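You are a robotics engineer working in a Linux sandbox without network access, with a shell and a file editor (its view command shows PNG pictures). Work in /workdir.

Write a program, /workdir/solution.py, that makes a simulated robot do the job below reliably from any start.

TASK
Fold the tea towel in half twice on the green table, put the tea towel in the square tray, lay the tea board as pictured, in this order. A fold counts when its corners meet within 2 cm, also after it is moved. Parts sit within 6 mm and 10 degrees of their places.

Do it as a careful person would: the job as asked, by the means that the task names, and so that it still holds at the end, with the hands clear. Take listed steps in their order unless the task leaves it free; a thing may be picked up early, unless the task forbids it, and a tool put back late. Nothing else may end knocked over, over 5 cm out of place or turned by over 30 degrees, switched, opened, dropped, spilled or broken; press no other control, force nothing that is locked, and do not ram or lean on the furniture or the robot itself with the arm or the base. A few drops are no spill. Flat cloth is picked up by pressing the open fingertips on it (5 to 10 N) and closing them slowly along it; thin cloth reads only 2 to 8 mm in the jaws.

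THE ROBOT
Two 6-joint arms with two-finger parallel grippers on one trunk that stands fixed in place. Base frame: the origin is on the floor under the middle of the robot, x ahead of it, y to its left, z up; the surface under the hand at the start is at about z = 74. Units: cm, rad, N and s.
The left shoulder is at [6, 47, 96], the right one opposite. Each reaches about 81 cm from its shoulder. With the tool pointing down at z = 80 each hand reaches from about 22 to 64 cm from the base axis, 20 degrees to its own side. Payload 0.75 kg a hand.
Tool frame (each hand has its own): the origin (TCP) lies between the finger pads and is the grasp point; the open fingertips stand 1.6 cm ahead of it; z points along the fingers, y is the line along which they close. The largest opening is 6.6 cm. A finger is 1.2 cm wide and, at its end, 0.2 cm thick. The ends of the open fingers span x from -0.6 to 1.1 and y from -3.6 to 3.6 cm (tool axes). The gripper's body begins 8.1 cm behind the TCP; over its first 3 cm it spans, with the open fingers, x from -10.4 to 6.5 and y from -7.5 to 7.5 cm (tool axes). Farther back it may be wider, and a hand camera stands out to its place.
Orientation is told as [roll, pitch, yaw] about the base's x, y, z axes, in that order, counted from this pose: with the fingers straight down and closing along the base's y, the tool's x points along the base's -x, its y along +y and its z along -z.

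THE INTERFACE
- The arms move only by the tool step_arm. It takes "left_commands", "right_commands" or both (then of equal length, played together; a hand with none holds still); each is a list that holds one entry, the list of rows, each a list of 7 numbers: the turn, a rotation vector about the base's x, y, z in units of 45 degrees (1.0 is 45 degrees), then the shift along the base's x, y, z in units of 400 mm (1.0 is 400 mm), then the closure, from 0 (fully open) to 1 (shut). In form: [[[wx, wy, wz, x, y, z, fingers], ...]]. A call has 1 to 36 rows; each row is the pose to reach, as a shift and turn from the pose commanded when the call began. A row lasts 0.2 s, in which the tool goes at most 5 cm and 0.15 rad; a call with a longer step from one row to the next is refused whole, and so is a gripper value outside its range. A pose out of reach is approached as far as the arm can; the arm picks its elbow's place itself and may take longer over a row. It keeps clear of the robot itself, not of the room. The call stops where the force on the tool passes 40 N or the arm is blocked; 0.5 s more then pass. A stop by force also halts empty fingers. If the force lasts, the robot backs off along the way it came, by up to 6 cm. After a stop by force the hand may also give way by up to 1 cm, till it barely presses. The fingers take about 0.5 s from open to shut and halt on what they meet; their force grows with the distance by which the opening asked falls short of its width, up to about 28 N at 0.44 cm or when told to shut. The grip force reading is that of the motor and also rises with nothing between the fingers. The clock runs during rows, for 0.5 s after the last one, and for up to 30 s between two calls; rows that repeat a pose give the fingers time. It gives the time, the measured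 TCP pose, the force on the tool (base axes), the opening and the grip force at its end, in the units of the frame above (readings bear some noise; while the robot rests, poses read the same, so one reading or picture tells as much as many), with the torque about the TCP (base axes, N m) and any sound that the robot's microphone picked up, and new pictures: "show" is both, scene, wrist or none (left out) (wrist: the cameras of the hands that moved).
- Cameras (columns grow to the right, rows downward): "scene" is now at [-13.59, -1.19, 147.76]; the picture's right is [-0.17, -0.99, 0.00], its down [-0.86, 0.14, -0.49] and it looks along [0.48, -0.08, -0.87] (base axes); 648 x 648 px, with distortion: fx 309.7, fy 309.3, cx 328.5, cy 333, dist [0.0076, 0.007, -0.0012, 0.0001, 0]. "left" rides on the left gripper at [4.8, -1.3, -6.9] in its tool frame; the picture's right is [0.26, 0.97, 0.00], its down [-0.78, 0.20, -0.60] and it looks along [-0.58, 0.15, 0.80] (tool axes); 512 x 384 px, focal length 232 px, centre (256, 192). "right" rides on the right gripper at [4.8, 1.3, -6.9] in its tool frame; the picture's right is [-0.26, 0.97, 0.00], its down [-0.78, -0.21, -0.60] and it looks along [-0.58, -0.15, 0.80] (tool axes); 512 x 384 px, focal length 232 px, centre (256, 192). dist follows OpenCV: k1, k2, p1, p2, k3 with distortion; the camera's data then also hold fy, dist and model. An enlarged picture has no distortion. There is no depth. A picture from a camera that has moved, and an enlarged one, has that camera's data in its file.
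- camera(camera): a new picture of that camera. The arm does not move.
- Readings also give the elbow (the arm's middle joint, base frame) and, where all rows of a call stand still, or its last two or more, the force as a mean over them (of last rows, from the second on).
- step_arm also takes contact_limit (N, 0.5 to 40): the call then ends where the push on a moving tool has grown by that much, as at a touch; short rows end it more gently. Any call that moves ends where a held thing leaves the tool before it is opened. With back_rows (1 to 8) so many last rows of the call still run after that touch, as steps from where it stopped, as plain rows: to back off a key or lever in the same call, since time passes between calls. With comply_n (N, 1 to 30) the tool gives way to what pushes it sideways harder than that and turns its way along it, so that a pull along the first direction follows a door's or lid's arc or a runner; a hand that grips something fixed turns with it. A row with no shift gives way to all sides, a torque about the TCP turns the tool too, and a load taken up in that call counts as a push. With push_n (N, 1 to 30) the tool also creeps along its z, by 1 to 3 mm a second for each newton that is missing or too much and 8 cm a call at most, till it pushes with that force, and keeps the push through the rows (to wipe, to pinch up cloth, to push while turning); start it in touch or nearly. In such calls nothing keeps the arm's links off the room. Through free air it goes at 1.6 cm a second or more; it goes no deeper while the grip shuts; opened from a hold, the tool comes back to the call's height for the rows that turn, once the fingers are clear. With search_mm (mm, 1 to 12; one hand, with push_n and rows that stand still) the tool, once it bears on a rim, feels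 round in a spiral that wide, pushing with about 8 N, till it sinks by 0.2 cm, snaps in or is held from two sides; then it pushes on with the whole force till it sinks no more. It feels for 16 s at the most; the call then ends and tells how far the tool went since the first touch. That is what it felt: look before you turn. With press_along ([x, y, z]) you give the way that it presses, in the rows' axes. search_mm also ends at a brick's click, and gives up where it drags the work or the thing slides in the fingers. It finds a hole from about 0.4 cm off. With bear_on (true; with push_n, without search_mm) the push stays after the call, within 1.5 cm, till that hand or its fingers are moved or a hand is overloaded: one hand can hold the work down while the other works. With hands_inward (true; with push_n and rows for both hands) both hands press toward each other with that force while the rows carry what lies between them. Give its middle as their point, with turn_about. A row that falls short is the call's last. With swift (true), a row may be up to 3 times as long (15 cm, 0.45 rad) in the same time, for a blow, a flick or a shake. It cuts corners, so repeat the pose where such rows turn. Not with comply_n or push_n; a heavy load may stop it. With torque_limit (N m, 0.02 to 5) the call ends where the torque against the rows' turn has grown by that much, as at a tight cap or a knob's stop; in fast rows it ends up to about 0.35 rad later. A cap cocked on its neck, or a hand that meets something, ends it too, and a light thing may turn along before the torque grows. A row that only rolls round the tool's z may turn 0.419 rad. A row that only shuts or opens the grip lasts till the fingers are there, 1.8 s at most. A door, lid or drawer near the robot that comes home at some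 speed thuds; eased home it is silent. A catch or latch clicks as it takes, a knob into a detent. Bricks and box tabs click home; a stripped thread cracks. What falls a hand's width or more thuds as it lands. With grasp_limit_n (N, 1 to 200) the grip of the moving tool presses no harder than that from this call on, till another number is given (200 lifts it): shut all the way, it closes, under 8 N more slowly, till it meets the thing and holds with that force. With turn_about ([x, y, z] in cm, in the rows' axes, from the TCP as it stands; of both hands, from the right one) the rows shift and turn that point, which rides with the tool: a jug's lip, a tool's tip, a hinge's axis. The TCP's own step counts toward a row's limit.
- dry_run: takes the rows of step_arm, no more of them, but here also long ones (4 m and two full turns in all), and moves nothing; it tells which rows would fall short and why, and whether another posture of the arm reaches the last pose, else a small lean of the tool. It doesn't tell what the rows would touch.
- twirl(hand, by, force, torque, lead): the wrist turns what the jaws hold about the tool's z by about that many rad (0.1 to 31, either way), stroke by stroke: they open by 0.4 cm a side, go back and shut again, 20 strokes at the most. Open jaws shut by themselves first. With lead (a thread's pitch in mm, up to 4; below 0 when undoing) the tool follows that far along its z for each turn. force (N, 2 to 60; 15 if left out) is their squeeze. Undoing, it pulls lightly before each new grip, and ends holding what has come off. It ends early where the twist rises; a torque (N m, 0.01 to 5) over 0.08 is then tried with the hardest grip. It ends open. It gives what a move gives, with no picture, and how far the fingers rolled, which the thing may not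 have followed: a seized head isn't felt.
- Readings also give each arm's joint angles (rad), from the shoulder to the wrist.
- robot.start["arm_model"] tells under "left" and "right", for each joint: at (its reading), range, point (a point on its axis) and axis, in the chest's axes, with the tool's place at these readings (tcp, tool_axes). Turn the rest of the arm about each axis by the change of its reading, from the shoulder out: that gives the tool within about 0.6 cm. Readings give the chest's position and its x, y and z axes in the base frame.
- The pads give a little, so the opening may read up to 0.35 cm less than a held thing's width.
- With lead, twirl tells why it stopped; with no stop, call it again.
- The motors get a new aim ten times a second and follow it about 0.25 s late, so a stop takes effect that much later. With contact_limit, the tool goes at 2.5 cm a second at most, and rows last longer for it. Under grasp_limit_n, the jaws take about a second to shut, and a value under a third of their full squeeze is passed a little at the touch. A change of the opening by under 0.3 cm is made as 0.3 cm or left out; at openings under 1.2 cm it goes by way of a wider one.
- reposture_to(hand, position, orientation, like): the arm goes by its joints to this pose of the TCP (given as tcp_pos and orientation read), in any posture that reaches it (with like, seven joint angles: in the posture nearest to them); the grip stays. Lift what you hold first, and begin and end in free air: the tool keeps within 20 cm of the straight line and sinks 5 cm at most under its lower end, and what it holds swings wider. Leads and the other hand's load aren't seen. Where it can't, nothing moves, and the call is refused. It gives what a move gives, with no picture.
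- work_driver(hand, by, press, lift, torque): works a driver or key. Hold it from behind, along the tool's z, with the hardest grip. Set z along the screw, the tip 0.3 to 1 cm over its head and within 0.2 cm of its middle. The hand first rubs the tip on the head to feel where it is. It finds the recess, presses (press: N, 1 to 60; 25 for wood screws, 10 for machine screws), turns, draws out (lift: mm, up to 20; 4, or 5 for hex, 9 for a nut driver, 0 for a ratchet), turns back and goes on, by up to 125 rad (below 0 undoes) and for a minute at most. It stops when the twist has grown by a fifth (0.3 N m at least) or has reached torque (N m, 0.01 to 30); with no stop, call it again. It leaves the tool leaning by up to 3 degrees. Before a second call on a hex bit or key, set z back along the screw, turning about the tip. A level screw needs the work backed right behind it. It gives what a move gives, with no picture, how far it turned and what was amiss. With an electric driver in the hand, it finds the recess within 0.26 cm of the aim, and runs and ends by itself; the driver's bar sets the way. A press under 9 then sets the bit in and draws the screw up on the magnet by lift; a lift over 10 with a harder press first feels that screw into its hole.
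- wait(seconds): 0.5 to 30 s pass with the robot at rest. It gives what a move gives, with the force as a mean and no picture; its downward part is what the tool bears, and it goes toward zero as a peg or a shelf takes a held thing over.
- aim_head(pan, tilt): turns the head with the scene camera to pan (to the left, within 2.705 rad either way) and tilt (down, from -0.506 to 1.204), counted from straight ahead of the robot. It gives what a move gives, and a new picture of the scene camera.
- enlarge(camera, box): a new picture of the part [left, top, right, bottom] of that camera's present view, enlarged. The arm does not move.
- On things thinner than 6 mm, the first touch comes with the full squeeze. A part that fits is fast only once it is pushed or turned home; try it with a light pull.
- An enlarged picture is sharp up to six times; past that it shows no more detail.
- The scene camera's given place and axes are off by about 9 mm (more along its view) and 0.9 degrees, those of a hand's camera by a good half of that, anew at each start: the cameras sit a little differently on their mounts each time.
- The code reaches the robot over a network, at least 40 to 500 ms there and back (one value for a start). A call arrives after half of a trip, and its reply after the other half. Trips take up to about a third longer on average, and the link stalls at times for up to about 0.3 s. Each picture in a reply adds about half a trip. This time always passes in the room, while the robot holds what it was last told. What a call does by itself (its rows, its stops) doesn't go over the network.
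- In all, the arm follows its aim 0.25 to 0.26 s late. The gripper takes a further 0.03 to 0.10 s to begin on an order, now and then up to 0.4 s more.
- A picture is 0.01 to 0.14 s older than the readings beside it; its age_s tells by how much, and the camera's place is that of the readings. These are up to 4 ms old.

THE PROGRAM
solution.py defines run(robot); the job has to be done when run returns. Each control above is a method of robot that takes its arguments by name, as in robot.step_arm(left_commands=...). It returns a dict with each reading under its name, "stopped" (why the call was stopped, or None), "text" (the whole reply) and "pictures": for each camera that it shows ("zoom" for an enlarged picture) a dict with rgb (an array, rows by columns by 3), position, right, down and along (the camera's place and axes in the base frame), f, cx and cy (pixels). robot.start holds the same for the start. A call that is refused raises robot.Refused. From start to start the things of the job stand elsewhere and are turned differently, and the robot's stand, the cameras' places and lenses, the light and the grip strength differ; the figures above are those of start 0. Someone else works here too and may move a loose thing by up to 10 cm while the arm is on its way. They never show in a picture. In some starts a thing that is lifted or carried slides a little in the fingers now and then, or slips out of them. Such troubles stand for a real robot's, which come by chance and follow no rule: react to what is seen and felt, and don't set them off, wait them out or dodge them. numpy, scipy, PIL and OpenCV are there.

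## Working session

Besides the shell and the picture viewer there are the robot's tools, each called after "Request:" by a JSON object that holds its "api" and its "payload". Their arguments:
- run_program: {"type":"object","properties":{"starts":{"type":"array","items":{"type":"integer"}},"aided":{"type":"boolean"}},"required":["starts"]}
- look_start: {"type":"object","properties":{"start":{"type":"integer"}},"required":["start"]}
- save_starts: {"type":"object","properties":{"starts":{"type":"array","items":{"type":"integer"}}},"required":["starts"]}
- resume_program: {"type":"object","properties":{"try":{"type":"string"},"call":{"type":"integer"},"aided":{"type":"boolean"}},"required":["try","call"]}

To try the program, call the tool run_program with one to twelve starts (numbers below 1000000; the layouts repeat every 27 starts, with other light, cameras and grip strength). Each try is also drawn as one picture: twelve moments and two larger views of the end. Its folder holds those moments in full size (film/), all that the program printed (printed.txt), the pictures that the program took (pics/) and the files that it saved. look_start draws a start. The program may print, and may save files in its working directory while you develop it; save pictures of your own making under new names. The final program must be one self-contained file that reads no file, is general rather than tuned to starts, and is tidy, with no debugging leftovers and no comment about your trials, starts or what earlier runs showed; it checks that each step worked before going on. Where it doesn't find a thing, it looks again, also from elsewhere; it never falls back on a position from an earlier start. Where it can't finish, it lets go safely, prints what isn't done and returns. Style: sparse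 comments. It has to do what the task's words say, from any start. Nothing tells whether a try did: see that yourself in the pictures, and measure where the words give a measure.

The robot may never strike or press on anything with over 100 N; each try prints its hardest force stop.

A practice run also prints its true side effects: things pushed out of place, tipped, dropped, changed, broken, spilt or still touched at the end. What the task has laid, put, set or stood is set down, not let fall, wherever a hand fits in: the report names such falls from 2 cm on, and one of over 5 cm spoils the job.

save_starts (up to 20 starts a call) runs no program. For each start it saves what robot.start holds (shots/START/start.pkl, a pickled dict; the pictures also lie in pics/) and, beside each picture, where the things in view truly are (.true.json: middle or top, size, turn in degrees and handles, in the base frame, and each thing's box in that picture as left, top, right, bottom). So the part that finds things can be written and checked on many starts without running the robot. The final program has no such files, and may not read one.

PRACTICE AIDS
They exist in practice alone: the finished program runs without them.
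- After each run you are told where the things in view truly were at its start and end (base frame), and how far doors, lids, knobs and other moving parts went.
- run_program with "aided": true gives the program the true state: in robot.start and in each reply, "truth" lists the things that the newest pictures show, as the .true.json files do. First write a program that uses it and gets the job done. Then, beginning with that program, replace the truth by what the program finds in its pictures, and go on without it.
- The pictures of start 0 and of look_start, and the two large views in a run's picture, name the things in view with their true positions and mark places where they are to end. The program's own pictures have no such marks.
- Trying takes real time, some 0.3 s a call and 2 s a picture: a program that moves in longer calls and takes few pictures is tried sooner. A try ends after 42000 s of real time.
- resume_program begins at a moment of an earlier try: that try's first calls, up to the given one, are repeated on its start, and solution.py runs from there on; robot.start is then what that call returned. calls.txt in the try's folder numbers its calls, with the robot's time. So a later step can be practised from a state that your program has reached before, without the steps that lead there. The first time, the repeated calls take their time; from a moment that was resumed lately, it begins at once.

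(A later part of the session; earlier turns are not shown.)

```bash
cd /workdir; cat all27.py; cat all27b.txt; cat fake.py; cat src/d_scene.py
```

```text
from fake import *
import sys
from multiprocessing import Pool
class FlatCloth:
    def __init__(s,c): s.c=c
    def middle_line(s): return [s.c+[0,TOWEL/2],s.c-[0,TOWEL/2]],np.array([0,-1.])
def one(s):
    t0=time.time(); S=fake_scene(s); P=Porter(None,S); S.survey=lambda:None; out=[]
    def carry(t,p,pl): out.append(f'{t.kind.name[-3:]}:{pl.hand[0]}{np.degrees(pl.lean):.0f}'); t.foot=p.foot; return True
    P.carry=carry; old=[(t,t.foot.copy()) for t in S.loose]
    try: F=Folder(None,S,P)
    except Trouble as e: return f'{s} {e}',np.zeros((160,315,3),np.uint8)
    t1=time.time(); P.clear(F.headroom); F.map_room(); left=[t.kind.name for t in P.in_the_way(F.headroom)]
    c,pg=F.plan_turning(folded(F.strip,TOWEL)); around=[F.plan_turning(folded(F.strip+d,TOWEL))[0] for d in ([0,1.2],[0,-1.2],[1.2,0],[-1.2,0])]
    c2,g,hp=F.plan_taking(folded(F.square,TOWEL/2)); c3=F.plan_taking(folded(F.strip+[7.1,0],TOWEL/2))[0]; c4,way=F.plan_carrying(g,folded(F.square,TOWEL/2))
    t2=time.time(); hv=[F.plan_halving(FlatCloth(F.place),far) for far in ('right',)]
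    txt=f'{s:2d} pl{F.place} strip{F.strip} turn {c:.1f} {np.round(around,0)} '+('' and ' '.join(f'{h[0]}[g{p.gather.pitch} e{p.entry.pitch} {p.end.pitch} sk{p.entry.yaw+SIDE[h]*np.pi/2:.2f},{p.end.yaw+SIDE[h]*np.pi/2:.2f} t{p.steps[6,1:]}]' for h,p in pg.items()) if pg else '')
    txt+=f' sq{F.square-F.strip-[7.125,0]} take {c2:.1f}/{c3:.1f} p{g.pitch} carry {c4:.1f} {np.array(way[1:])} halve '+' '.join(f'{h[0]:.1f} {h[2] and (h[2][0]-at(F.strip,0.),h[2][2:])}' for h in hv)+f' moves {len(out)} {"LEFT "+str(left) if left else ""} t{t1-t0:.0f},{t2-t1:.0f},{time.time()-t2:.0f}'
    F.slide=lambda g,sh: out.append([round(x.pitch,1) for x in g.values()])
    if hv[0][2]:
        st=hv[0][2][0]; c=on_board(st,folded(np.zeros(2),TOWEL)); k=F.plan_turning(c)[0]; txt+=f' | there {k:.1f} shift {F.shift(c,F.strip)} {out[-1]}'
    txt+=f' sqshift {F.shift(folded(F.strip+[7.1,0],TOWEL/2),F.square)} {out[-1]} flat {F.shift(folded(F.place,TOWEL)+[[0,7],[0,-7],[0,-7],[0,7]],F.place-[4,0])}'
    h=S.heights(towel=0); im=np.zeros(MAP.shape+(3,),np.uint8); im[S.ground]=(170,210,170); im[S.ground&(F.headroom<4)]=(210,230,190); im[S.ground&(F.headroom<1.15)]=(240,245,215)
    im[within(at(F.strip,0.),np.array([TOWEL,TOWEL/2]),MAP.xy)]=(190,190,255); im[within(at(F.square,0.),np.array([TOWEL/2,TOWEL/2]),MAP.xy)]=(140,140,255); im[h>TABLE]=np.stack([np.clip(160-(h-TABLE)*25,0,255)]*3,-1)[h>TABLE]
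    im=np.ascontiguousarray(im[::-1,::-1]); px=lambda p:(MAP.shape[1]-1-int(MAP.index(p)[1]),MAP.shape[0]-1-int(MAP.index(p)[0]))
    for t,o in old:
        if norm(t.foot-o)>1: cv2.line(im,px(o),px(t.foot),(255,0,0),1)
    im=np.ascontiguousarray(im[25:]); cv2.putText(im,str(s),(4,16),0,.5,(255,255,255),1)
    return txt,im
if __name__=='__main__':
    cv2.setNumThreads(1); L=[int(a) for a in sys.argv[1:]] or range(27); ims=[]
    with Pool(2) as p:
        for txt,im in p.imap(one,L): print(txt,flush=True); ims.append(im)
    while len(ims)%4: ims.append(0*ims[0])
    save('pics/a.png',np.vstack([np.hstack(ims[i:i+4]) for i in range(0,len(ims),4)]))
 0 pl[44.  -4.4] strip[41.65 -2.4 ] turn 0.6 [1. 2. 2. 1.]  sq[-3. -3.] take 0.7/1.0 p0.7 carry 0.4 [-0.06  0.   18.  ] halve 2.5 (array([0., 0., 0.]), (0.15, 0.6)) moves 4  t3,4,1 | there 0.6 shift False ser:l30 sqshift True [np.float64(0.7), np.float64(0.7)] flat True
 1 pl[ 44.  -12.8] strip[40.4 -8.3] turn 2.3 [2. 3. 3. 2.]  sq[-6. -3.] take 0.7/6.3 p0.7 carry 0.3 [-0.06  0.   18.  ] halve 6.1 (array([ 3.  , -1.5 , -0.25]), (0.15, 0.2)) moves 4  t5,5,5 | there inf shift True [np.float64(0.2), np.float64(0.0)] sqshift True [np.float64(0.8), np.float64(0.5)] flat True
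 2 pl[43.6  0. ] strip[41.65 -0.5 ] turn 0.6 [1. 1. 1. 1.]  sq[0. 0.] take 1.1/1.1 p0.7 carry 0.1 [ 0.06  0.   18.  ] halve 2.8 (array([0., 0., 0.]), (0.15, 0.6)) moves 4  t3,5,2 | there 0.6 shift False ser:r20 sqshift False ser:r20 flat True
 3 pl[44.  0.] strip[41.65 -0.5 ] turn 0.6 [1. 1. 1. 1.]  sq[0. 0.] take 1.0/1.0 p0.75 carry 0.5 [ 0.42  0.   18.  ] halve 2.8 (array([0., 0., 0.]), (0.15, 0.6)) moves 5  t3,6,2 | there 0.6 shift False cup:l10 sqshift False cup:l10 flat True
 4 pl[44.   7.6] strip[41.45  4.6 ] turn 1.7 [3. 1. 2. 2.]  sq[-3. -3.] take 0.8/2.3 p0.75 carry 0.0 [ 0.06  0.   18.  ] halve 6.0 (array([-1.5, -3. ,  0. ]), (0.15, 0.2)) moves 5  t7,6,5 | there 4.8 shift True [np.float64(0.4), np.float64(0.5)] sqshift True [np.float64(0.7), np.float64(0.6)] flat True
 5 pl[ 43.6 -15.6] strip[ 40.4  -12.35] turn 2.1 [3. 4. 3. 2.]  sq[-6.  3.] take 0.7/inf p0.7 carry 0.4 [ 0.06  0.   18.  ] halve 6.2 (array([ 3. ,  0. , -0.5]), (0.15, 0.2)) moves 4  t6,4,5 | there inf shift True [np.float64(0.5), np.float64(0.0)] sqshift True [np.float64(0.7), np.float64(0.6)] flat True
 6 pl[44.  -4.8] strip[40.2  -4.05] turn 0.7 [1. 2. 2. 1.]  sq[-3. -3.] take 0.7/0.8 p0.7 carry 0.2 [ 0.06  0.   18.  ] halve 5.5 (array([0. , 1.5, 0. ]), (0.15, 0.2)) moves 5  t6,5,9 | there 0.6 shift True [np.float64(0.4), np.float64(0.2)] sqshift True [np.float64(0.8), np.float64(0.6)] flat True
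 7 pl[48.4 -0.4] strip[42.7 -0.9] turn 2.3 [3. 2. 3. 2.]  sq[-3. -3.] take 0.8/1.3 p0.65 carry 0.3 [-0.06  0.   18.  ] halve 4.2 (array([0., 0., 0.]), (0.4, 0.2)) moves 4  t9,4,4 | there 2.3 shift False cup:l20 sqshift True [np.float64(0.8), np.float64(0.5)] flat True
 8 pl[44.  -6.4] strip[41.65 -4.4 ] turn 0.7 [1. 1. 2. 2.]  sq[-3. -3.] take 0.8/1.1 p0.7 carry 0.3 [ 0.06  0.   18.  ] halve 3.6 (array([0., 0., 0.]), (0.15, 0.2)) moves 5  t4,5,5 | there 0.7 shift False cup:l20 sqshift True [np.float64(0.8), np.float64(0.6)] flat True
 9 pl[44. -4.] strip[42.9 -2. ] turn 0.7 [1. 2. 2. 1.]  sq[-3. -3.] take 0.7/1.3 p0.7 carry 0.3 [ 0.06  0.   18.  ] halve 2.9 (array([0., 0., 0.]), (0.15, 0.6)) moves 6  t3,6,3 | there 0.7 shift False cup:r38 sqshift True [np.float64(0.6), np.float64(0.8)] flat True
10 pl[43.6 -4. ] strip[40.4  -0.75] turn 0.6 [1. 1. 1. 1.]  sq[-3. -3.] take 0.7/2.4 p0.7 carry 0.1 [-0.06  0.   18.  ] halve 4.6 (array([ 1.5, -1.5,  0. ]), (0.15, 0.6)) moves 5  t3,5,5 | there 2.2 shift True [np.float64(0.4), np.float64(0.5)] sqshift True [np.float64(0.6), np.float64(0.8)] flat True
11 pl[44.  -8.4] strip[40.4  -5.15] turn 0.7 [1. 1. 2. 1.]  sq[-3. -3.] take 0.7/0.9 p0.7 carry 0.3 [-0.06  0.   18.  ] halve 5.2 (array([1.5, 0. , 0. ]), (0.15, 0.2)) moves 5  t4,5,6 | there 1.8 shift True [np.float64(0.4), np.float64(0.2)] sqshift True [np.float64(0.8), np.float64(0.6)] flat True
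12 pl[44.  -0.8] strip[41.65 -2.55] turn 0.6 [1. 1. 1. 1.]  sq[0. 0.] take 0.9/0.9 p0.7 carry 0.3 [-0.06  0.   18.  ] halve 2.4 (array([0., 0., 0.]), (0.15, 0.6)) moves 3  t3,4,1 | there 0.6 shift False cup:l0 sqshift False cup:l0 flat True
13 pl[43.6 -1.2] strip[41.65  0.8 ] turn 1.3 [1. 2. 1. 1.]  sq[-3. -3.] take 0.7/1.3 p0.7 carry 0.3 [ 0.3  0.  18. ] halve 2.9 (array([0., 0., 0.]), (0.15, 0.6)) moves 6  t3,6,1 | there 1.3 shift False ser:l20 sqshift True [np.float64(0.6), np.float64(0.8)] flat True
14 pl[43.6  0. ] strip[41.65 -0.5 ] turn 0.6 [1. 1. 1. 1.]  sq[0. 0.] take 1.0/1.0 p0.75 carry 0.1 [ 0.06  0.   18.  ] halve 2.8 (array([0., 0., 0.]), (0.15, 0.6)) moves 3  t2,3,2 | there 0.6 shift False lid:r10 sqshift False lid:r10 flat True
15 pl[44.  0.] strip[41.65 -0.5 ] turn 0.6 [1. 1. 1. 1.]  sq[0. 0.] take 1.0/1.0 p0.75 carry 0.1 [-0.06  0.   18.  ] halve 2.8 (array([0., 0., 0.]), (0.15, 0.6)) moves 5  t2,5,2 | there 0.6 shift False and:l0 sqshift False and:l0 flat True
16 pl[44.  -9.6] strip[40.4  -6.35] turn 0.9 [1. 2. 2. 2.]  sq[-3.  0.] take 0.8/1.1 p0.65 carry 0.3 [-0.06  0.   18.  ] halve 5.4 (array([1.5, 0. , 0. ]), (0.15, 0.2)) moves 5  t4,5,6 | there 2.0 shift True [np.float64(0.2), np.float64(0.0)] sqshift True [np.float64(0.8), np.float64(0.6)] flat True
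17 pl[43.6 -6.4] strip[41.65 -3.15] turn 0.7 [1. 1. 2. 1.]  sq[-3. -3.] take 0.7/4.1 p0.7 carry 0.4 [-0.06  0.   18.  ] halve 5.0 (array([ 1.5, -1.5,  0. ]), (0.15, 0.6)) moves 4  t4,5,6 | there 2.5 shift True [np.float64(0.4), np.float64(0.4)] sqshift True [np.float64(0.7), np.float64(0.7)] flat True
18 pl[ 43.6 -14.4] strip[ 40.4  -11.15] turn 2.8 [3. 4. 4. 2.]  sq[-9.  0.] take 0.8/3.2 p0.7 carry 0.3 [-0.06  0.   18.  ] halve 6.1 (array([ 3. ,  0. , -0.5]), (0.15, 0.2)) moves 4  t5,4,5 | there inf shift True [np.float64(0.5), np.float64(0.0)] sqshift False [np.float64(0.5), np.float64(0.0)] flat True
19 pl[44.  -7.6] strip[41.65 -9.35] turn 1.3 [2. 2. 2. 1.]  sq[-3.  3.] take 0.8/1.9 p0.65 carry 0.4 [-0.18  0.   18.  ] halve 5.1 (array([0., 0., 0.]), (0.15, 0.2)) moves 4  t3,4,9 | there 1.3 shift False and:l30 sqshift True [np.float64(0.7), np.float64(0.6)] flat True
20 pl[48.4 -7.6] strip[45.2  -4.35] turn 1.2 [1. 2. 3. 2.]  sq[-6.  0.] take 0.7/2.8 p0.7 carry 0.4 [ 0.18  0.   18.  ] halve 3.0 (array([0., 0., 0.]), (0.4, 0.2)) moves 4  t5,4,1 | there 1.2 shift False ser:r30 sqshift True [np.float64(0.8), np.float64(0.6)] flat True
21 pl[44.  -3.6] strip[41.65 -1.6 ] turn 0.6 [1. 1. 1. 1.]  sq[0. 0.] take 0.9/0.9 p0.75 carry 0.3 [-0.06  0.   18.  ] halve 2.5 (array([0., 0., 0.]), (0.15, 0.6)) moves 4  t2,4,1 | there 0.6 shift False cup:l0 sqshift False cup:l0 flat True
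22 pl[ 44.  -11.2] strip[41.65 -7.95] turn 1.1 [1. 1. 2. 1.]  sq[-3.  3.] take 0.6/1.8 p0.75 carry 2.1 [ 0.42 -0.3  18.  ] halve 5.0 (array([0., 0., 0.]), (0.15, 0.2)) moves 2  t3,3,7 | there 1.1 shift False cup:l20 sqshift True [np.float64(0.8), np.float64(0.5)] flat True
23 pl[ 43.6 -20.8] strip[ 40.4 -16.3] turn 4.9 [5. 7. 7. 4.]  sq[-9.  3.] take 0.7/inf p0.75 carry 1.0 [ 0.18 -0.3  18.  ] halve inf None moves 4  t4,4,0 sqshift False cup:r0 flat True
24 pl[ 44.  -15.2] strip[ 41.65 -10.7 ] turn 2.9 [3. 3. 4. 3.]  sq[-9.  0.] take 0.6/inf p0.75 carry 0.4 [ 0.06  0.   18.  ] halve 6.5 (array([ 3. , -3. , -0.5]), (0.15, 0.2)) moves 6  t5,7,4 | there inf shift True [np.float64(0.5), np.float64(0.2)] sqshift False [np.float64(0.5), np.float64(0.2)] flat True
25 pl[44.  -6.4] strip[41.65 -8.15] turn 1.6 [2. 1. 2. 1.]  sq[-3.  0.] take 0.7/1.9 p0.75 carry 0.3 [-0.06  0.   18.  ] halve 5.0 (array([0., 0., 0.]), (0.15, 0.2)) moves 5  t3,5,9 | there 1.6 shift False cup:l10 sqshift True [np.float64(0.8), np.float64(0.5)] flat True
26 pl[43.6  0. ] strip[41.65 -0.5 ] turn 0.6 [1. 1. 1. 1.]  sq[0. 0.] take 1.0/1.0 p0.75 carry 0.1 [ 0.06  0.   18.  ] halve 2.8 (array([0., 0., 0.]), (0.15, 0.6)) moves 4  t2,4,2 | there 0.6 shift False cup:l10 sqshift False cup:l10 flat True
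from L import *
from plans import things
import time
KN={'cup stand':STAND,'celadon cup':CUP,'small clay pot':POT,'steel infuser':INFUSER,'clay lid':LID}
def fake_scene(s):
    T=things(s); S=Scene.__new__(Scene); S.loose=[]; S.laid=[]; S.clutter=np.full(MAP.shape,TABLE)
    for t in T:
        n=t['name']; c=t.get('centre',t.get('top')); pl=np.array([c[0],c[1],np.radians(t.get('yaw',0))])
        if n in KN: S.loose.append(Thing(KN[n],at(c,TABLE),pl[2] if 'pot' in n else 0.))
        elif n=='basket': S.tray=pl
        elif 'tea board' in n: S.board=pl
        elif n=='green table': S.ground=within(pl,np.array(t['size'])+[0,2.5],MAP.xy); tab=c
        elif 'towel' in n:
            S.towel=fill_hull(np.zeros(MAP.shape,np.uint8),np.stack(MAP.index(np.array(t['corners']+t['own_corners'])),-1)[:,::-1])>0
    S.clutter[(MAP.xy[...,0]>tab[0]+14)&(MAP.xy[...,1]>tab[1]-44)&(MAP.xy[...,1]<tab[1]-2)]=TABLE+30
    S.clutter[(MAP.xy[...,1]>tab[1]+23)]=TABLE+2
    return S
def goals(b):
    G=[Thing(STAND,at(on_board(b,r),DECK)) for r in STAND_RINGS]; G.sort(key=lambda g:g.foot[1])
    G+=[Thing(CUP,g.foot+.8*UP) for g in G]; p=at(on_board(b,POT_RING),DECK)
    return G+[Thing(POT,p,b[2]),Thing(INFUSER,p+2.25*UP),Thing(LID,p+5.3*UP)]
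if __name__=='__main__':
  for s in range(27):
    t0=time.time(); S=fake_scene(s); S.towel[:]=False; P=Porter(None,S); out=[]
    for g in goals(S.board):
        c=[t for t in S.loose if t.kind is g.kind]
        if not c: out.append('MISSING'); continue
        t=min(c,key=lambda t:norm(t.foot-g.foot)); o=''
        for k in range(4):
            stop,pl=P.next_leg(t,g) or (None,None)
            if stop is None: o+='FAIL'; break
            r=carry_route(S,t,stop,pl); o+=f"{pl.hand[0]}{np.degrees(pl.lean):.0f}"; t.foot,t.yaw=stop.foot,stop.yaw
            if stop is g: break
        S.loose.remove(t); S.laid.append(t); out.append(g.kind.name[-3:]+':'+o)
    print(s,' '.join(out),round(time.time()-t0),flush=True)


# ---------------------------------------------------------------- what stands where

TRAY_SIZE = np.array([21.5, 21.5])
TRAY_FLOOR, TRAY_RIM, BOARD_RIM = TABLE + 0.5, TABLE + 3.0, TABLE + 2.2
SQUARE = np.array([[1.0, 1.0], [-1.0, 1.0], [-1.0, -1.0], [1.0, -1.0]]) / 2
FOLDING_SIZE = np.array([36.0, 33.0])
MAP = Grid(*WORK_AREA, 0.4)
OWN_BODY = 82.3 * (MAP.xy[..., 0] < 18.3)


def within(place, size, xy):
    return np.all(np.abs((xy[..., :2] - place[:2]) @ rz(place[2])[:2, :2]) <= size / 2, -1)


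def enclosing_box(points):
    """Place (x, y, yaw) and size of the least rectangle round some points, with its shorter side first."""
    centre, size, degrees = cv2.minAreaRect(np.float32(points))
    return np.append(centre, np.radians(degrees + 90 * (size[0] > size[1]))), np.sort(size)


def wooden_box(view, size):
    grid = Grid(*WORK_AREA, 0.15)
    wood = grown(shrunk(grid.rectify(view, view.tones["wood"], TABLE + 1.3) > 0.5, 1), 1)
    broad = grown(shrunk(ndimage.binary_fill_holes(grown(wood, 3)), 17), 22)
    for part in (wood & broad, wood):
        labels, _ = ndimage.label(grown(part, 3))
        for label in np.flatnonzero(np.bincount(labels[part]) * grid.step ** 2 > 100):
            place, sides = enclosing_box(grid.outline(part & (labels == label)))
            if np.all((sides > size - 1.5) & (sides < size + 3.5)):
                return place
    return None


def edge_colours(view, board):
    """The colours of a band along the board's edge."""
    xy = Grid(-BOARD_SIZE / 2 - 0.4, BOARD_SIZE / 2 + 0.4, 0.2).xy
    band = xy[~within(np.zeros(3), BOARD_SIZE - 2.6, xy)]
    return sample(view.levels, view.project(at(on_board(board, band), BOARD_RIM))[None])[0]


def towel_patch(view, grid, others, ground, z):
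    """The cells that the towel covers: its checks, and the white between them."""
    cloth, blue, navy, lit = (ground & (grid.rectify(view, view.tones[tone] * ~others, z) > 0.5)
                              for tone in ("cloth", "blue", "navy", "lit"))
    checked = np.min([grid.ring_mean(mask, 0, 4.5) for mask in (navy, blue & ~navy & lit, cloth & ~blue)], 0)
    if checked.max() < 0.07:
        return np.zeros(grid.shape, bool)
    speck = 0.25 / grid.step
    near = grid.distance_to(grown(shrunk(blue, speck), speck)) < 2.2
    labels, _ = ndimage.label(near & shrunk(grown(cloth, speck), speck))
    totals = np.bincount(labels[checked > checked.max() / 2])
    return ndimage.binary_fill_holes(labels == 1 + np.argmax(totals[1:]))


class Scene:
    """The board, the tray, the tea things, the towel and whatever else is in the way, as last seen."""

    def __init__(self, rig, board, view):
        self.rig, self.board, self.tray = rig, board, None
        self.board_box, self.board_edge = wooden_box(view, BOARD_SIZE), edge_colours(view, board)
        self.loose, self.laid = [], []
        self.study(view)

    def survey(self):
        self.rig.park()
        self.study(self.rig.calibrated("scene", self.rig.raw_panorama()))

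    def study(self, view):
        self.view = view
        self.follow_board(view)
        tray = wooden_box(view, TRAY_SIZE)
        self.tray = self.tray if tray is None else tray
        if self.tray is None:
            raise Trouble("the tray is not in sight")
        self.loose = []
        known = self.spot(view, *WORK_AREA)
        self.ground = self.table_top(view)
        self.towel = towel_patch(view, MAP, known, self.ground, TABLE + 0.3)
        for place, size, top in ((self.board, BOARD_SIZE, BOARD_RIM), (self.tray, TRAY_SIZE, TRAY_RIM)):
            box = on_board(place, SQUARE * (size + 0.6))
            known |= fill_hull(np.zeros(known.shape, np.uint8), view.project(np.r_[at(box, TABLE), at(box, top)])) > 0
        self.map_clutter(view, known)

    def follow_board(self, view):
        """Move the board and what is laid on it to where its edge looks as it did at first."""
        def misfit(board):
            return np.minimum(norm(edge_colours(view, board) - self.board_edge), 0.4).mean()

        board, box = self.board, wooden_box(view, BOARD_SIZE)
        if box is not None and self.board_box is not None:
            turned = wrap(2 * (box[2] - self.board_box[2])) / 2
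            moved = np.append(on_board(np.append(box[:2], turned), board[:2] - self.board_box[:2]), board[2] + turned)
            board = min(board, moved, key=misfit)
        for size in 0.3 * 0.6 ** np.arange(6):
            board = min((board + size * np.array(step) for step in product((0, -1, 1), (0, -1, 1), (0, -0.07, 0.07))), key=misfit)
        if norm((board - self.board) * [1, 1, 12]) > 0.07:
            motion = np.append(board[:2], board[2] - self.board[2])
            for thing in self.laid:
                thing.foot, thing.yaw = on_board(motion, thing.foot - at(self.board, 0.0)), thing.yaw + motion[2]
            self.board, self.board_box = board, box

    def missing(self, kind):
        return kind.count - sum(thing.kind is kind for thing in self.loose + self.laid)

    def pixels_of_things(self, view):
        pixels = np.zeros(view.rgb.shape[:2], bool)
        for thing in self.laid + self.loose:
            pixels |= silhouette(view, thing) > 0
        return pixels

    def spot(self, view, low, high):
        """Add the things that a view shows and that are not known yet; gives the pixels of all known ones."""
        known = self.pixels_of_things(view)
        found = [thing for kind in KINDS if self.missing(kind) for thing in find(view, kind, low, high, TABLE)]
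        for thing in found:
            thing.proof -= 0.15 * (thing.kind is LID)
        for thing in sorted(found, key=lambda thing: -thing.proof):
            pixels = silhouette(view, thing) > 0
            if thing.proof > 0.6 and self.missing(thing.kind) and known[pixels].mean() < 0.5:
                rim = thing.kind.to_rim
                raised = at(view.on_plane(view.project(thing.foot + rim), DECK + rim[2]), DECK)
                if within(self.board, BOARD_SIZE, raised):
                    thing.foot = raised
                self.loose.append(thing)
                known |= pixels
        return grown(known, 3)

    def table_top(self, view):
        green = shrunk(MAP.rectify(view, view.tones["green"] * view.tones["lit"], TABLE) > 0.5, 2)
        labels, _ = ndimage.label(green)
        green &= np.bincount(labels[green], minlength=labels.max() + 1)[labels] > 300
        top = np.argwhere(grown(green, 2) | within(self.board, BOARD_SIZE, MAP.xy))[:, ::-1]
        return fill_hull(np.zeros(MAP.shape, np.uint8), top) > 0

    def front_edge(self, y):
        column = MAP.index([0, y])[1]
        return MAP.xy[np.argmax(self.ground[:, column]), column, 0]

    def map_clutter(self, view, known):
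        """The heights of unknown things, as far as their silhouettes allow."""
        strange = np.float32(grown(shrunk((view.tones["green"] == 0) & ~known, 2), 2))
        column = shrunk(self.ground, 3) & (MAP.rectify(view, view.tones["seen"], TABLE) > 0.5)
        rise = np.zeros(MAP.shape)
        for height in np.arange(0.3, 16):
            column &= MAP.rectify(view, 1 - strange, TABLE + height) < 0.5
            rise += column
        self.clutter = TABLE + np.where(grown(self.towel, 2), 0, np.where(rise > 15, 30, np.minimum(rise, 8)))

    def floor(self, xy):
        if within(self.board, BOARD_SIZE, xy):
            return DECK
        return TRAY_FLOOR if within(self.tray, TRAY_SIZE, xy) else TABLE

    def heights(self, without=(), towel=4.0):
        heights = TABLE + self.towel * np.minimum(0.5 + MAP.distance_to(~self.towel), towel)
        heights = np.max([heights, self.clutter, OWN_BODY], 0)
        for place, size, rim, floor in ((self.board, BOARD_SIZE, BOARD_RIM, DECK),
                                        (self.tray, TRAY_SIZE, TRAY_RIM, TRAY_FLOOR)):
            level = np.where(within(place, size - 1.8, MAP.xy), floor, rim)
            heights = np.maximum(heights, level * within(place, size, MAP.xy))
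        for thing in self.loose + self.laid:
            if thing not in without:
                heights = np.maximum(heights, np.maximum(body_heights(thing), limb_heights(thing)))
        return heights

    def folding_place(self):
        """The middle of the patch of table that suits both hands best and needs the least clearing."""
        window = tuple(int(side / MAP.step) | 1 for side in FOLDING_SIZE[::-1])
        blocked = (self.heights(self.loose, towel=0) > TABLE) | ~self.ground
        cost = 300 * (1 - cv2.blur(np.float32(~blocked), window, borderType=cv2.BORDER_CONSTANT))
        cost += 0.2 * np.abs(MAP.xy[..., 0] - 44) + 0.1 * np.abs(MAP.xy[..., 1])
        for thing in self.loose:
            cost += 0.5 * within(at(thing.foot, 0.0), FOLDING_SIZE + 2 * thing.kind.span, MAP.xy)
        return MAP.peak(-cv2.GaussianBlur(cost, (0, 0), 1.5))


def body_heights(thing):
    radii, heights = np.array(thing.kind.outline[::-1]).T
    widest = np.argmax(radii) + 1
    distance = norm(MAP.xy - thing.foot[:2])
    return (thing.foot[2] + np.interp(distance, radii[:widest], heights[:widest])) * (distance < radii.max())


def limb_heights(thing):
    limbs = thing.kind is POT and within(np.append(thing.foot[:2], thing.yaw), np.array([13.0, 1.2]), MAP.xy)
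    return (thing.foot[2] + 5.3) * limbs * np.ones(MAP.shape)
```

```bash
cd /workdir; grep -n "class Rig" -A215 src/a_core.py
```

```text
302:class Rig:
303-    """The robot in true coordinates: readings and commands pass through the calibration."""
304-
305-    def __init__(self, robot):
306-        self.robot, self.reading = robot, robot.start
307-        self.errors = {hand: ARM_USUAL for hand in HANDS}
308-        self.head_errors = np.zeros(6)
309-        self.closure = {hand: 0.0 for hand in HANDS}
310-        self.aim = {hand: self.joints(hand) - sag(self.joints(hand)) for hand in HANDS}
311-        self.lens = {name: View.of(picture) for name, picture in robot.start["pictures"].items()}
312-        self.green = {name: view.table_colour() for name, view in self.lens.items()}
313-        self.mount = {}
314-        for hand in HANDS:
315-            position, axes = self.read_pose(hand)
316-            self.mount[hand] = (axes.T @ (self.lens[hand].position - position), axes.T @ self.lens[hand].axes)
317-
318-    def read_pose(self, hand):
319-        axes = Rotation.from_euler("xyz", self.reading[hand + "_orientation"]).as_matrix() @ FINGERS_DOWN
320-        return np.array(self.reading[hand + "_tcp_pos"]), axes
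321-
322-    def pose(self, hand):
323-        return true_pose(hand, *self.read_pose(hand), self.errors[hand])
324-
325-    def position(self, hand):
326-        return self.pose(hand)[0]
327-
328-    def axes(self, hand):
329-        return self.pose(hand)[1]
330-
331-    def opening(self, hand):
332-        return self.reading[hand + "_opening"]
333-
334-    def true_camera(self, camera, view, errors=None):
335-        """Where a camera really is, given the place that came with its picture."""
336-        if camera == "scene":
337-            errors = self.head_errors if errors is None else errors
338-            return view.position + errors[3:], turn(errors[:3]) @ view.axes
339-        errors = self.errors[camera] if errors is None else errors
340-        offset, turned = self.mount[camera]
341-        axes = view.axes @ turned.T
342-        position, axes = true_pose(camera, view.position - axes @ offset, axes, errors)
343-        return position + axes @ (offset + errors[9:12]), axes @ turned @ turn(errors[6:9])
344-
345-    def calibrated(self, camera, view):
346-        return view.placed(*self.true_camera(camera, view), self.green[camera])
347-
348-    def camera_now(self, camera):
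349-        lens = self.lens[camera]
350-        if camera != "scene":
351-            position, axes = self.read_pose(camera)
352-            lens = lens.placed(position + axes @ self.mount[camera][0], axes @ self.mount[camera][1])
353-        return self.calibrated(camera, lens)
354-
355-    def aim_head(self, pan, tilt):
356-        self.reading = self.robot.aim_head(pan=pan, tilt=tilt)
357-        self.lens["scene"] = View.of(self.reading["pictures"]["scene"])
358-
359-    def raw_look(self, camera, points, margin=0.0):
360-        """A picture enlarged on some points, with a margin in cm round them."""
361-        lens = self.camera_now(camera)
362-        size = np.array(lens.rgb.shape[1::-1])
363-        points = np.reshape(points, (-1, 3))
364-        pixels, pad = lens.project(points), margin * lens.pixels_per_cm(points)[:, None]
365-        low, high = (pixels - pad).min(0), (pixels + pad).max(0)
366-        box = size * np.clip(np.max((high - low) / size), 1 / 6, 1)
367-        if box[0] > 0.9 * size[0] and camera != "scene":
368-            return View.of(self.robot.camera(camera=camera)["pictures"][camera])
369-        corner = np.clip((low + high - box) / 2, 0, size - box)
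370-        reply = self.robot.enlarge(camera=camera, box=[int(v) for v in (*corner, *(corner + box))])
371-        return View.of(reply["pictures"]["zoom"])
372-
373-    def look(self, camera, points, margin=0.0):
374-        return self.calibrated(camera, self.raw_look(camera, points, margin))
375-
376-    def raw_panorama(self):
377-        """The whole work area as one sharp picture of the scene camera."""
378-        tiles = [self.raw_look("scene", at([[21, y + 19], [21, y - 19], [96, y]], TABLE), 2) for y in (-44, -6, 32)]
379-        f = max(tile.f for tile in tiles)
380-        lows = [-tile.centre * f / tile.f for tile in tiles]
381-        highs = [low + np.array(tile.rgb.shape[1::-1]) * f / tile.f for low, tile in zip(lows, tiles)]
382-        origin = np.min(lows, 0)
383-        size = tuple((np.max(highs, 0) - origin).astype(int).tolist())
384-        canvas = np.zeros((size[1], size[0], 3), np.uint8)
385-        for tile, low in zip(tiles, lows):
386-            affine = np.c_[np.eye(2) * f / tile.f, low - origin]
387-            covered = cv2.warpAffine(np.full(tile.rgb.shape[:2], 255, np.uint8), affine, size) == 255
388-            canvas[covered] = cv2.warpAffine(tile.rgb, affine, size)[covered]
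389-        return View(canvas, f, -origin, tiles[0].position, tiles[0].axes)
390-
391-    def joints(self, hand):
392-        return inverse(hand, *self.read_pose(hand))
393-
394-    def play(self, tracks, **options):
395-        """Run rows of true (position, axes, closure) for one or both hands; tells why it stopped."""
396-        before = {hand: self.joints(hand) for hand in tracks}
397-        aims, ends = {}, {}
398-        for hand, rows in tracks.items():
399-            q = before[hand]
400-            slack = np.clip(q - sag(q) - self.aim[hand], -friction(q), friction(q))
401-            aims[hand] = [(*forward(hand, q - slack - sag(q)), self.closure[hand])]
402-            for position, axes, closure in rows:
403-                last, q = q, inverse(hand, *nominal_pose(hand, position, axes, self.errors[hand]))
404-                slack = np.clip(slack - 8 * wrap(q - last), -friction(q), friction(q))
405-                aims[hand].append((*forward(hand, q - slack - sag(q)), closure))
406-            ends[hand] = q, slack
407-        stopped = self.send(within_limits(aims), options)
408-        for hand in tracks:
409-            q, (end, slack) = self.joints(hand), ends[hand]
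410-            slid = (np.abs(q - before[hand]) > 0.004) & (np.abs(slack) >= friction(end)) | ("push_n" in options)
411-            self.aim[hand] = q - sag(q) - np.clip(slack + ~slid * (q - end), -friction(q), friction(q))
412-        return stopped
413-
414-    def send(self, aims, options):
415-        for first in range(0, len(next(iter(aims.values()))) - 1, 36):
416-            commands = {}
417-            for hand, rows in aims.items():
418-                (position, axes, _), *rows = rows[first:first + 37]
419-                commands[hand + "_commands"] = [[
420-                    [*(turn_vector(a @ axes.T) / (np.pi / 4)).tolist(), *((p - position) / 40).tolist(),
421-                     float(np.clip(closure, 0, 1))] for p, a, closure in rows]]
422-                self.closure[hand] = rows[-1][2]
423-            self.reading = self.robot.step_arm(**commands, **options)
424-            if self.reading["stopped"]:
425-                return self.reading["stopped"]
426-        return None
427-
428-    def move(self, goals, speed=4.2, spin=0.125, rows=1, **options):
429-        """Go through waypoints (position, axes, opening) in straight lines; None keeps a value."""
430-        state = {}
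431-        for hand in goals:
432-            position, axes = self.pose(hand)
433-            state[hand] = np.r_[position, lean_and_yaw(hand, position, axes), self.closure[hand]]
434-        tracks = {hand: [] for hand in goals}
435-        for waypoints in zip(*goals.values()):
436-            ends = {}
437-            for hand, (position, axes, opening) in zip(goals, waypoints):
438-                end = ends[hand] = state[hand].copy()
439-                if position is not None:
440-                    end[:3] = position
441-                if axes is not None:
442-                    end[3:6] = lean_and_yaw(hand, end[:3], axes)
443-                if opening is not None:
444-                    end[6] = 1 - opening / JAW
445-            count = int(np.ceil(max(rows, *(max(norm((ends[h] - state[h])[:3]) / speed,
446-                                                norm((ends[h] - state[h])[3:6]) / spin) for h in goals))))
447-            for hand in goals:
448-                for s in np.linspace(state[hand], ends[hand], count + 1)[1:]:
449-                    tracks[hand].append((s[:3], turn([s[3], s[4], 0]) @ tool(s[5]), s[6]))
450-            state = ends
451-        return self.play(tracks, **options)
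452-
453-    def go(self, hand, position=None, axes=None, opening=None, **options):
454-        return self.move({hand: [(position, axes, opening)]}, **options)
455-
456-    def park(self, hands=HANDS):
457-        goals = {}
458-        for hand in hands:
459-            position = self.position(hand)
460-            raised = at(position, max(position[2], 92))
461-            goals[hand] = [(raised, None, None), (PARK[hand], tool(bearing(hand, PARK[hand])), JAW)]
462-        self.move(goals)
```

```bash
cd /workdir; cat src/f_hands.py
```

```text
# ---------------------------------------------------------------- moving the tea things

CRUISE = TABLE + 13.5
LOOK_BACK = 6.5


def other(hand):
    return HANDS[1 - HANDS.index(hand)]


def sits(thing, place):
    return (norm(thing.foot - place.foot) < thing.kind.play and thing.tilt < 0.06
            and abs(wrap(thing.yaw - place.yaw)) < 0.125)


class Porter:
    """Picks up the tea things and sets them down."""

    def __init__(self, rig, scene):
        self.rig, self.scene = rig, scene
        self.lost = {kind: np.zeros((len(LEANS), 1)) for kind in KINDS}
        self.pulls = 0

    def options(self, thing, place, room=None):
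        """Grasp costs for a thing as if it stood at a place."""
        under = [laid for laid in self.scene.laid if norm((laid.foot - place.foot)[:2]) < 1.5]
        room = room or Room(self.scene.heights([thing, *under]))
        return {hand: grasp_costs(hand, place, room) + self.lost[thing.kind] for hand in HANDS}

    def free_spots(self, thing, cost, count):
        """The best places for a thing on the bare table, by a map of costs."""
        span = thing.kind.span
        gap = MAP.distance_to(self.scene.heights([thing]) > TABLE) - span
        cost = cost + 4 * np.maximum(2.6 - gap, 0) ** 2
        cost[(gap < 1.4) | (MAP.distance_to(~self.scene.ground) < thing.kind.radius + 2.8)] = np.inf
        for _ in range(count):
            if cost.min() == np.inf:
                return
            xy = MAP.peak(-cost)
            yield Thing(thing.kind, at(xy, TABLE), thing.yaw)
            cost[norm(MAP.xy - xy) < 3.5] = np.inf

    def stepping_stones(self, thing, taking, setting):
        """Stops on the table on the way to a place, each with the cost of the whole way and the plan to get there."""
        room = Room(self.scene.heights([thing]))
        takers = [hand for hand in HANDS if np.isfinite(taking[hand]).any()]
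        if not takers:
            return
        far = [np.min([norm(MAP.xy - SHOULDER[hand][:2]) for hand in hands], 0) for hands in (takers, ["right"])]
        cost = sum(np.abs(np.clip(reach, 40, 54) - reach) for reach in far) + 0.05 * norm(MAP.xy - thing.foot[:2])
        for spot in self.free_spots(thing, cost, 10):
            there = self.options(thing, spot, room)
            for steps in range(0, len(YAWS), 2) if thing.kind is POT else [0]:
                turned = {hand: np.roll(costs, -steps, 1) for hand, costs in there.items()}
                first, second = best_plan(thing.kind, taking, turned), best_plan(thing.kind, turned, setting)
                stop = Thing(thing.kind, spot.foot, spot.yaw + YAWS[steps])
                yield first.cost + second.cost + 0.03 * norm(spot.foot - thing.foot) + 1.0, stop, first

    def workable(self, thing, place, plan):
        return plan.cost < np.inf and all(strain(plan.hand, position, axes) < 1.1
                                          for position, axes, _ in carry_route(self.scene, thing, place, plan))

    def next_leg(self, thing, place):
        """Where a thing goes next on its way to a place, and by which plan; None if there is no way."""
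        taking = self.options(thing, thing)
        setting = {hand: costs + 3.5 * (LEANS[:, None] > 0.45) for hand, costs in self.options(thing, place).items()}
        direct = best_plan(thing.kind, taking, setting)
        if direct.cost < 3.5 and self.workable(thing, place, direct):
            return place, direct
        legs = [(direct.cost, place, direct), *self.stepping_stones(thing, taking, setting)]
        for cost, stop, plan in sorted(legs, key=lambda leg: leg[0])[:60]:
            if cost < np.inf and self.workable(thing, stop, plan):
                return stop, plan
        return None

    def fly(self, hand, position, axes, opening):
        """Bring an empty hand to a pose from above, with the other hand out of the way."""
        rig = self.rig
        if norm(rig.position(other(hand)) - PARK[other(hand)]) > 5:
            rig.park([other(hand)])
        here, top = rig.position(hand), max(CRUISE, position[2] + 1.5)
        way = [(at(here, top), None, None)] if here[2] < top - 1 else []
        rig.move({hand: way + [(at(position, top), axes, opening), (position, None, None)]})

    def observe(self, hand, thing):
        """A thing as the hand's camera sees it near where it should be, or None."""
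        kind = thing.kind
        view = self.rig.look(hand, thing.foot + kind.to_rim, kind.radius + 2.0)
        if kind is LID and sample(view.tones["clay"], view.project(thing.foot + at(1.9 * CIRCLE, 0.8))[None]).mean() < 0.55:
            return None
        foot, proof = fit_rims(view, kind, thing.foot, 1.2)
        centre, slope, better = fit_pose(view, kind, thing.foot, 1.2)
        if better > max(proof + 0.09, 0.7):
            if norm(slope) < 0.06 and (centre - kind.to_rim - thing.foot)[2] < 0.35:
                centre = view.on_plane(view.project(centre), (thing.foot + kind.to_rim)[2])
            return replace(thing, foot=centre - kind.to_rim, proof=better, tilt=norm(slope))
        return replace(thing, foot=foot, proof=proof, tilt=0.0) if proof > (0.46 if kind is POT else 0.55) else None

    def approach(self, hand, position, axes, back, entry, tolerance):
        """Come to a pose against the direction back, lined up before the last stretch, the entry."""
        rig = self.rig
        for attempt in range(3):
            for gap in (1.3, 0.7, 0.3):
                if rig.go(hand, position + (entry + gap) * back, axes, rows=2, speed=2.0):
                    return False
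                error = rig.position(hand) - position - (entry + gap) * back
                lined_up = norm(np.cross(error, back)) < tolerance * (1 + attempt / 2 + (gap < 0.5) / 2)
                if lined_up and gap < 1 and abs(error @ back) < 0.25:
                    break
            if lined_up:
                break
            rig.go(hand, position + (entry + 2.2) * back, axes)
        else:
            return False
        for gap in (entry / 2, 0.0) if entry > 2 else (0.0,):
            if rig.go(hand, position + gap * back, axes, rows=2, speed=0.7):
                return False
        if (rig.position(hand) - position) @ back > 0.15:
            rig.go(hand, position, axes)
        return abs((rig.position(hand) - position) @ back) < 0.45

    def let_go(self, hand, hold):
        position, axes = self.rig.pose(hand)
        self.rig.move({hand: [(None, None, hold.jaws(0.6))] * 2 + [
            (position - 2 * axes[:, 2], None, None), (position - LOOK_BACK * axes[:, 2], None, hold.jaws())]}, rows=2)

    def bears(self, hand, hold):
        """Whether the fingers still meet something."""
        return self.rig.opening(hand) < hold.width + 1.35 if hold is POT_MOUTH else self.rig.opening(hand) > 0.12

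    def take(self, thing, plan):
        rig, hand, kind, hold = self.rig, plan.hand, thing.kind, thing.kind.hold(plan.lean)
        yaw = thing.yaw + plan.taking
        position, axes = grasp_pose(thing, plan.lean, yaw)
        self.fly(hand, position - LOOK_BACK * axes[:, 2], axes, hold.jaws())
        seen = self.observe(hand, thing)
        if seen is None:
            self.lost[kind][LEANS == plan.lean] += 0.35
            return False
        thing.foot = seen.foot
        position, axes = grasp_pose(thing, plan.lean, yaw)
        entry = kind.height - hold.height + hold.depth + kind.radius * np.sin(plan.lean) / 2
        if self.approach(hand, position, axes, -axes[:, 2], entry, 0.2):
            rig.move({hand: [(None, None, hold.width + 1.5 if hold is POT_MOUTH else 0.0)] * 2},
                     grasp_limit_n=200 if kind is POT else 20)
            if self.bears(hand, hold) and -0.75 < rig.opening(hand) - hold.width < (0.9 if kind is POT else 0.45):
                return True
        self.lost[kind][LEANS == plan.lean] += 0.7
        self.let_go(hand, hold)
        return False

    def in_hand(self, hand, kind, foot):
        """Where a held thing's foot really is, given where it should be, and the turn that would level it."""
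        view = self.rig.look(hand, foot + kind.to_rim, kind.rims[0][0] + 1.2)
        centre, slope, proof = fit_pose(view, kind, foot, 0.7)
        level = turn(at(left_of(slope), 0.0) * (norm(slope) > (0.05 if proof > 0.75 else 0.09)))
        return (centre - level.T @ kind.to_rim, level) if proof > 0.38 else (foot, np.eye(3))

    def travel(self, hand, hold, route):
        """Follow a route with a thing in the hand, on from where a stop comes; tells whether the thing got through."""
        for _ in range(3):
            stopped = self.rig.move({hand: route[:1] + route}, speed=3.4)
            if not stopped or not self.bears(hand, hold):
                break
            route = route[np.argmin([norm(position - self.rig.position(hand)) for position, _, _ in route]):]
        return not stopped and self.bears(hand, hold)

    def set_down(self, hand, place, hold, axes, offset):
        """See how a held thing sits in the fingers and lower it into its place."""
        rig, kind = self.rig, place.kind
        seated = place.foot[2] > TABLE
        entry, drop = kind.sink * seated, 0.6 * (kind is INFUSER and seated)
        for attempt in range(3):
            if attempt:
                rig.go(hand, place.foot + (entry + 2.2) * UP - axes @ offset, axes)
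            position, held = rig.pose(hand)
            foot, level = self.in_hand(hand, kind, position + held @ offset)
            offset, axes = held.T @ (foot - position), level @ held if np.trace(level) < 3 else axes
            if self.approach(hand, place.foot + drop * UP - axes @ offset, axes, UP, entry - drop, 0.12 if seated else 0.6):
                return True
            if not self.bears(hand, hold):
                break
        return False

    def carry(self, thing, place, plan):
        """Take a thing to a place; tells whether it was let go there."""
        rig, hand, kind, hold = self.rig, plan.hand, thing.kind, thing.kind.hold(plan.lean)
        if not self.take(thing, plan):
            return False
        position, axes = rig.pose(hand)
        offset = axes.T @ (thing.foot - position)
        goal, axes = grasp_pose(place, plan.lean, place.yaw + plan.setting)
        offset[1] = axes[:, 1] @ (place.foot - goal)
        route = carry_route(self.scene, thing, place, plan)
        hover = goal + (kind.sink * (place.foot[2] > TABLE) + 2.2) * UP
        route += [(at(hover, max(hover[2] + 0.8, route[-1][0][2])), None, None), (hover, None, None)]
        arrived = self.travel(hand, hold, route)
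        if not (arrived and self.set_down(hand, place, hold, axes, offset)):
            self.lost[kind][LEANS == plan.lean] += 0.7
            if self.bears(hand, hold):
                foot = rig.position(hand) + rig.axes(hand) @ offset
                floor = place.foot[2] if arrived else self.scene.floor(foot)
                rig.go(hand, rig.position(hand) - (foot[2] - floor) * UP, speed=0.5, contact_limit=12)
        self.let_go(hand, hold)
        if arrived:
            thing.foot, thing.yaw = place.foot, place.yaw
        return arrived

    def heading_of(self, pot):
        self.rig.park()
        view = self.rig.look("scene", pot.foot + 3 * UP, 11)
        return pot_yaw(view, fit_rims(view, POT, pot.foot, 0.8)[0])

    def bring(self, thing, place):
        """Carry a thing to a place, by stops on the table if need be."""
        for _ in range(4):
            leg = self.next_leg(thing, place)
            if leg is None or not self.carry(thing, *leg) or leg[0] is place:
                return
            if thing.kind is POT:
                thing.yaw = self.heading_of(thing)

    def pull(self, pot):
        """Draw the pot nearer by its handle or spout if it stands too far off for its mouth; tells whether that was tried."""
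        rig, hand = self.rig, min(HANDS, key=lambda hand: norm(pot.foot - SHOULDER[hand]))
        if norm((pot.foot - SHOULDER[hand])[:2]) < 65.5 or self.pulls == 3:
            return False
        pot.yaw = self.heading_of(pot)
        plan = plan_pull(self.scene, hand, pot)
        if plan is None:
            return False
        position, axes, shift = plan
        self.pulls += 1
        self.fly(hand, position - LOOK_BACK * axes[:, 2], axes, LIMB_JAWS)
        if self.approach(hand, position, axes, -axes[:, 2], 1.8, 0.25):
            rig.move({hand: [(None, None, 0.0)] * 2}, grasp_limit_n=200)
            if 0.3 < rig.opening(hand) < 1.8:
                position = rig.position(hand)
                rig.move({hand: [(position + part * shift + 0.9 * UP, axes, None) for part in (0.08, 1)]}, speed=0.8, rows=3)
                rig.go(hand, position + shift + 0.1 * UP, axes, rows=3)
        position, axes = rig.pose(hand)
        rig.move({hand: [(None, None, LIMB_JAWS)] * 2 + [(position - back * axes[:, 2], None, None) for back in (2.5, LOOK_BACK)]}, rows=3)
        return True

    def ease(self, thing):
        return min(costs.min() for costs in self.options(thing, thing).values())

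    def set_aside(self, thing, keep_out):
        """Move a thing to a free spot of the table outside an area."""
        taking, room = self.options(thing, thing), Room(self.scene.heights([thing]))
        takers = [hand for hand in HANDS if np.isfinite(taking[hand]).any()]
        if not takers:
            return False
        reach = np.min([norm(MAP.xy - SHOULDER[hand][:2]) for hand in takers], 0)
        margin = MAP.distance_to(keep_out) - thing.kind.span
        cost = np.abs(np.clip(reach, 28, 56) - reach) + 0.05 * norm(MAP.xy - thing.foot[:2]) + np.maximum(4 - margin, 0)
        legs = []
        for rank, spot in enumerate(self.free_spots(thing, np.where(margin > 0.5, cost, np.inf), 10)):
            plan = best_plan(thing.kind, taking, self.options(thing, spot, room))
            legs.append((plan.cost + 0.3 * rank, spot, plan))
        for _, spot, plan in sorted(legs, key=lambda leg: leg[0]):
            if self.workable(thing, spot, plan):
                return self.carry(thing, spot, plan)
        return False

    def make_way(self, thing):
        """Move the nearest neighbour that can be taken away from a thing that cannot."""
        for neighbour in sorted(self.scene.loose, key=lambda near: norm(near.foot - thing.foot))[1:4]:
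            if norm(neighbour.foot - thing.foot) < 13 and self.ease(neighbour) < np.inf:
                return self.set_aside(neighbour, norm(MAP.xy - thing.foot[:2]) < 13)
        return False

    def in_the_way(self, headroom):
        return [thing for thing in self.scene.loose
                if MAP.distance_to(headroom < thing.kind.height)[MAP.index(thing.foot)] < thing.kind.span - 0.3]

    def clear(self, headroom):
        """Take the tea things away from where they are taller than a map of the table allows."""
        for _ in range(16):
            inside = self.in_the_way(headroom)
            if not inside:
                return
            thing = min(inside, key=self.ease)
            if self.ease(thing) < np.inf:
                self.set_aside(thing, headroom < thing.kind.height)
            elif not self.make_way(thing):
                return
            self.scene.survey()

    def search(self):
        """Look over the table with the hands' cameras for things that the head does not see."""
        for hand, side in (("right", -1), ("left", 1)):
            for x, y in ((30, 22), (30, 52), (48, 50), (48, 20), (36, 0)):
                if not any(self.scene.missing(kind) for kind in KINDS):
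                    return
                position = np.array([x, side * y, TABLE + 27])
                self.fly(hand, position, facing(position, at([x + 18, side * y], TABLE), 0.65, 0.0), JAW)
                view = self.rig.calibrated(hand, self.rig.raw_look(hand, position - 27 * UP, 60))
                self.scene.spot(view, [x - 5, side * y - 22], [x + 38, side * y + 22])

    def inspect(self, place):
        """What stands at a place on the board, as seen aslant from close by; None if nothing does."""
        top = place.foot + place.kind.height * UP
        toward = bearing("right", top)
        axes = tool(toward, max(0.25, lean_to_reach("right", top + 6 * UP)), toward)
        self.fly("right", top - max(DECK + 11.5 - top[2], 6.5) * axes[:, 2], axes, JAW)
        return self.observe("right", place)

    def vacancy(self):
        """The next place to fill, in the leaflet's order, and the thing under it; None if the board is laid."""
        board = self.scene.board
        laid = {kind: [thing for thing in self.scene.laid if thing.kind is kind] for kind in KINDS}
        rings = sorted(at(on_board(board, STAND_RINGS), DECK), key=lambda ring: -norm(ring - SHOULDER["right"]))
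        places = [(Thing(STAND, ring), None) for ring in rings]
        places += [(Thing(CUP, stand.foot + 0.8 * UP), stand) for stand in laid[STAND]]
        places += [(Thing(POT, at(on_board(board, POT_RING), DECK), board[2]), None)]
        places += [(Thing(INFUSER, pot.foot + 2.2 * UP), pot) for pot in laid[POT]]
        places += [(Thing(LID, infuser.foot + 2.85 * UP), infuser) for infuser in laid[INFUSER]]
        return next(((place, base) for place, base in places
                     if all(norm(thing.foot - place.foot) > 1.5 for thing in laid[place.kind])), None)

    def recheck(self, thing):
        """Look at a laid thing from close by; it counts as laid no longer if it has left its place."""
        seen = self.inspect(thing)
        if seen is None or seen.tilt > 0.06 or norm(seen.foot - thing.foot) > 0.6:
            self.scene.laid.remove(thing)
        else:
            thing.foot = at(seen.foot, thing.foot[2])

    def review(self):
        """Look over the table, and from close by at what does not show where it was laid."""
        scene = self.scene
        scene.survey()
        for thing in list(scene.laid):
            if all(norm(above.foot[:2] - thing.foot[:2]) > 1.5 or above.foot[2] <= thing.foot[2] for above in scene.laid):
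                foot, proof = fit_rims(scene.view, thing.kind, thing.foot, 0.8)
                if proof < 0.45 or norm(foot - thing.foot) > 0.6:
                    self.recheck(thing)
                    scene.survey()

    def judge(self, place, base):
        """Count what stands at a place as laid, or take it back to the table; tells whether anything stood there."""
        scene, thing = self.scene, self.inspect(place)
        if thing is None:
            return False
        if thing.kind is POT:
            thing.yaw = self.heading_of(thing)
        scene.loose = [near for near in scene.loose if norm((near.foot - thing.foot)[:2]) > 3]
        (scene.laid if sits(thing, place) else scene.loose).append(thing)
        if thing in scene.loose and self.set_aside(thing, within(scene.board, BOARD_SIZE, MAP.xy)) and base is not None:
            self.recheck(base)
        return True

    def fill(self, place):
        """Bring the handiest thing of its kind to a place, or make way for it."""
        scene = self.scene
        if not any(thing.kind is place.kind for thing in scene.loose):
            self.search()
        choice = [(self.ease(thing) + 0.03 * norm(thing.foot - place.foot) - 5 * (thing.foot[2] > TABLE), thing)
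                  for thing in scene.loose if thing.kind is place.kind]
        cost, thing = min(choice, key=lambda entry: entry[0], default=(np.inf, None))
        if thing is None or thing.kind is POT and self.pull(thing):
            return
        if cost < np.inf:
            self.bring(thing, place)
        else:
            self.make_way(thing)

    def lay_board(self):
        """Fill place after place; what does not sit well goes back to the table and is laid anew."""
        for _ in range(36):
            self.review()
            if not self.vacancy():
                return
            place, base = self.vacancy()
            seen = sum(thing.kind is place.kind and thing.foot[2] == TABLE for thing in self.scene.loose)
            unseen = place.kind.count - seen - sum(thing.kind is place.kind for thing in self.scene.laid)
            if not (unseen and self.judge(place, base)):
                self.fill(place)
                self.judge(place, base)
        raise Trouble(f"a {self.vacancy()[0].kind.name} could not be put in its place")
```

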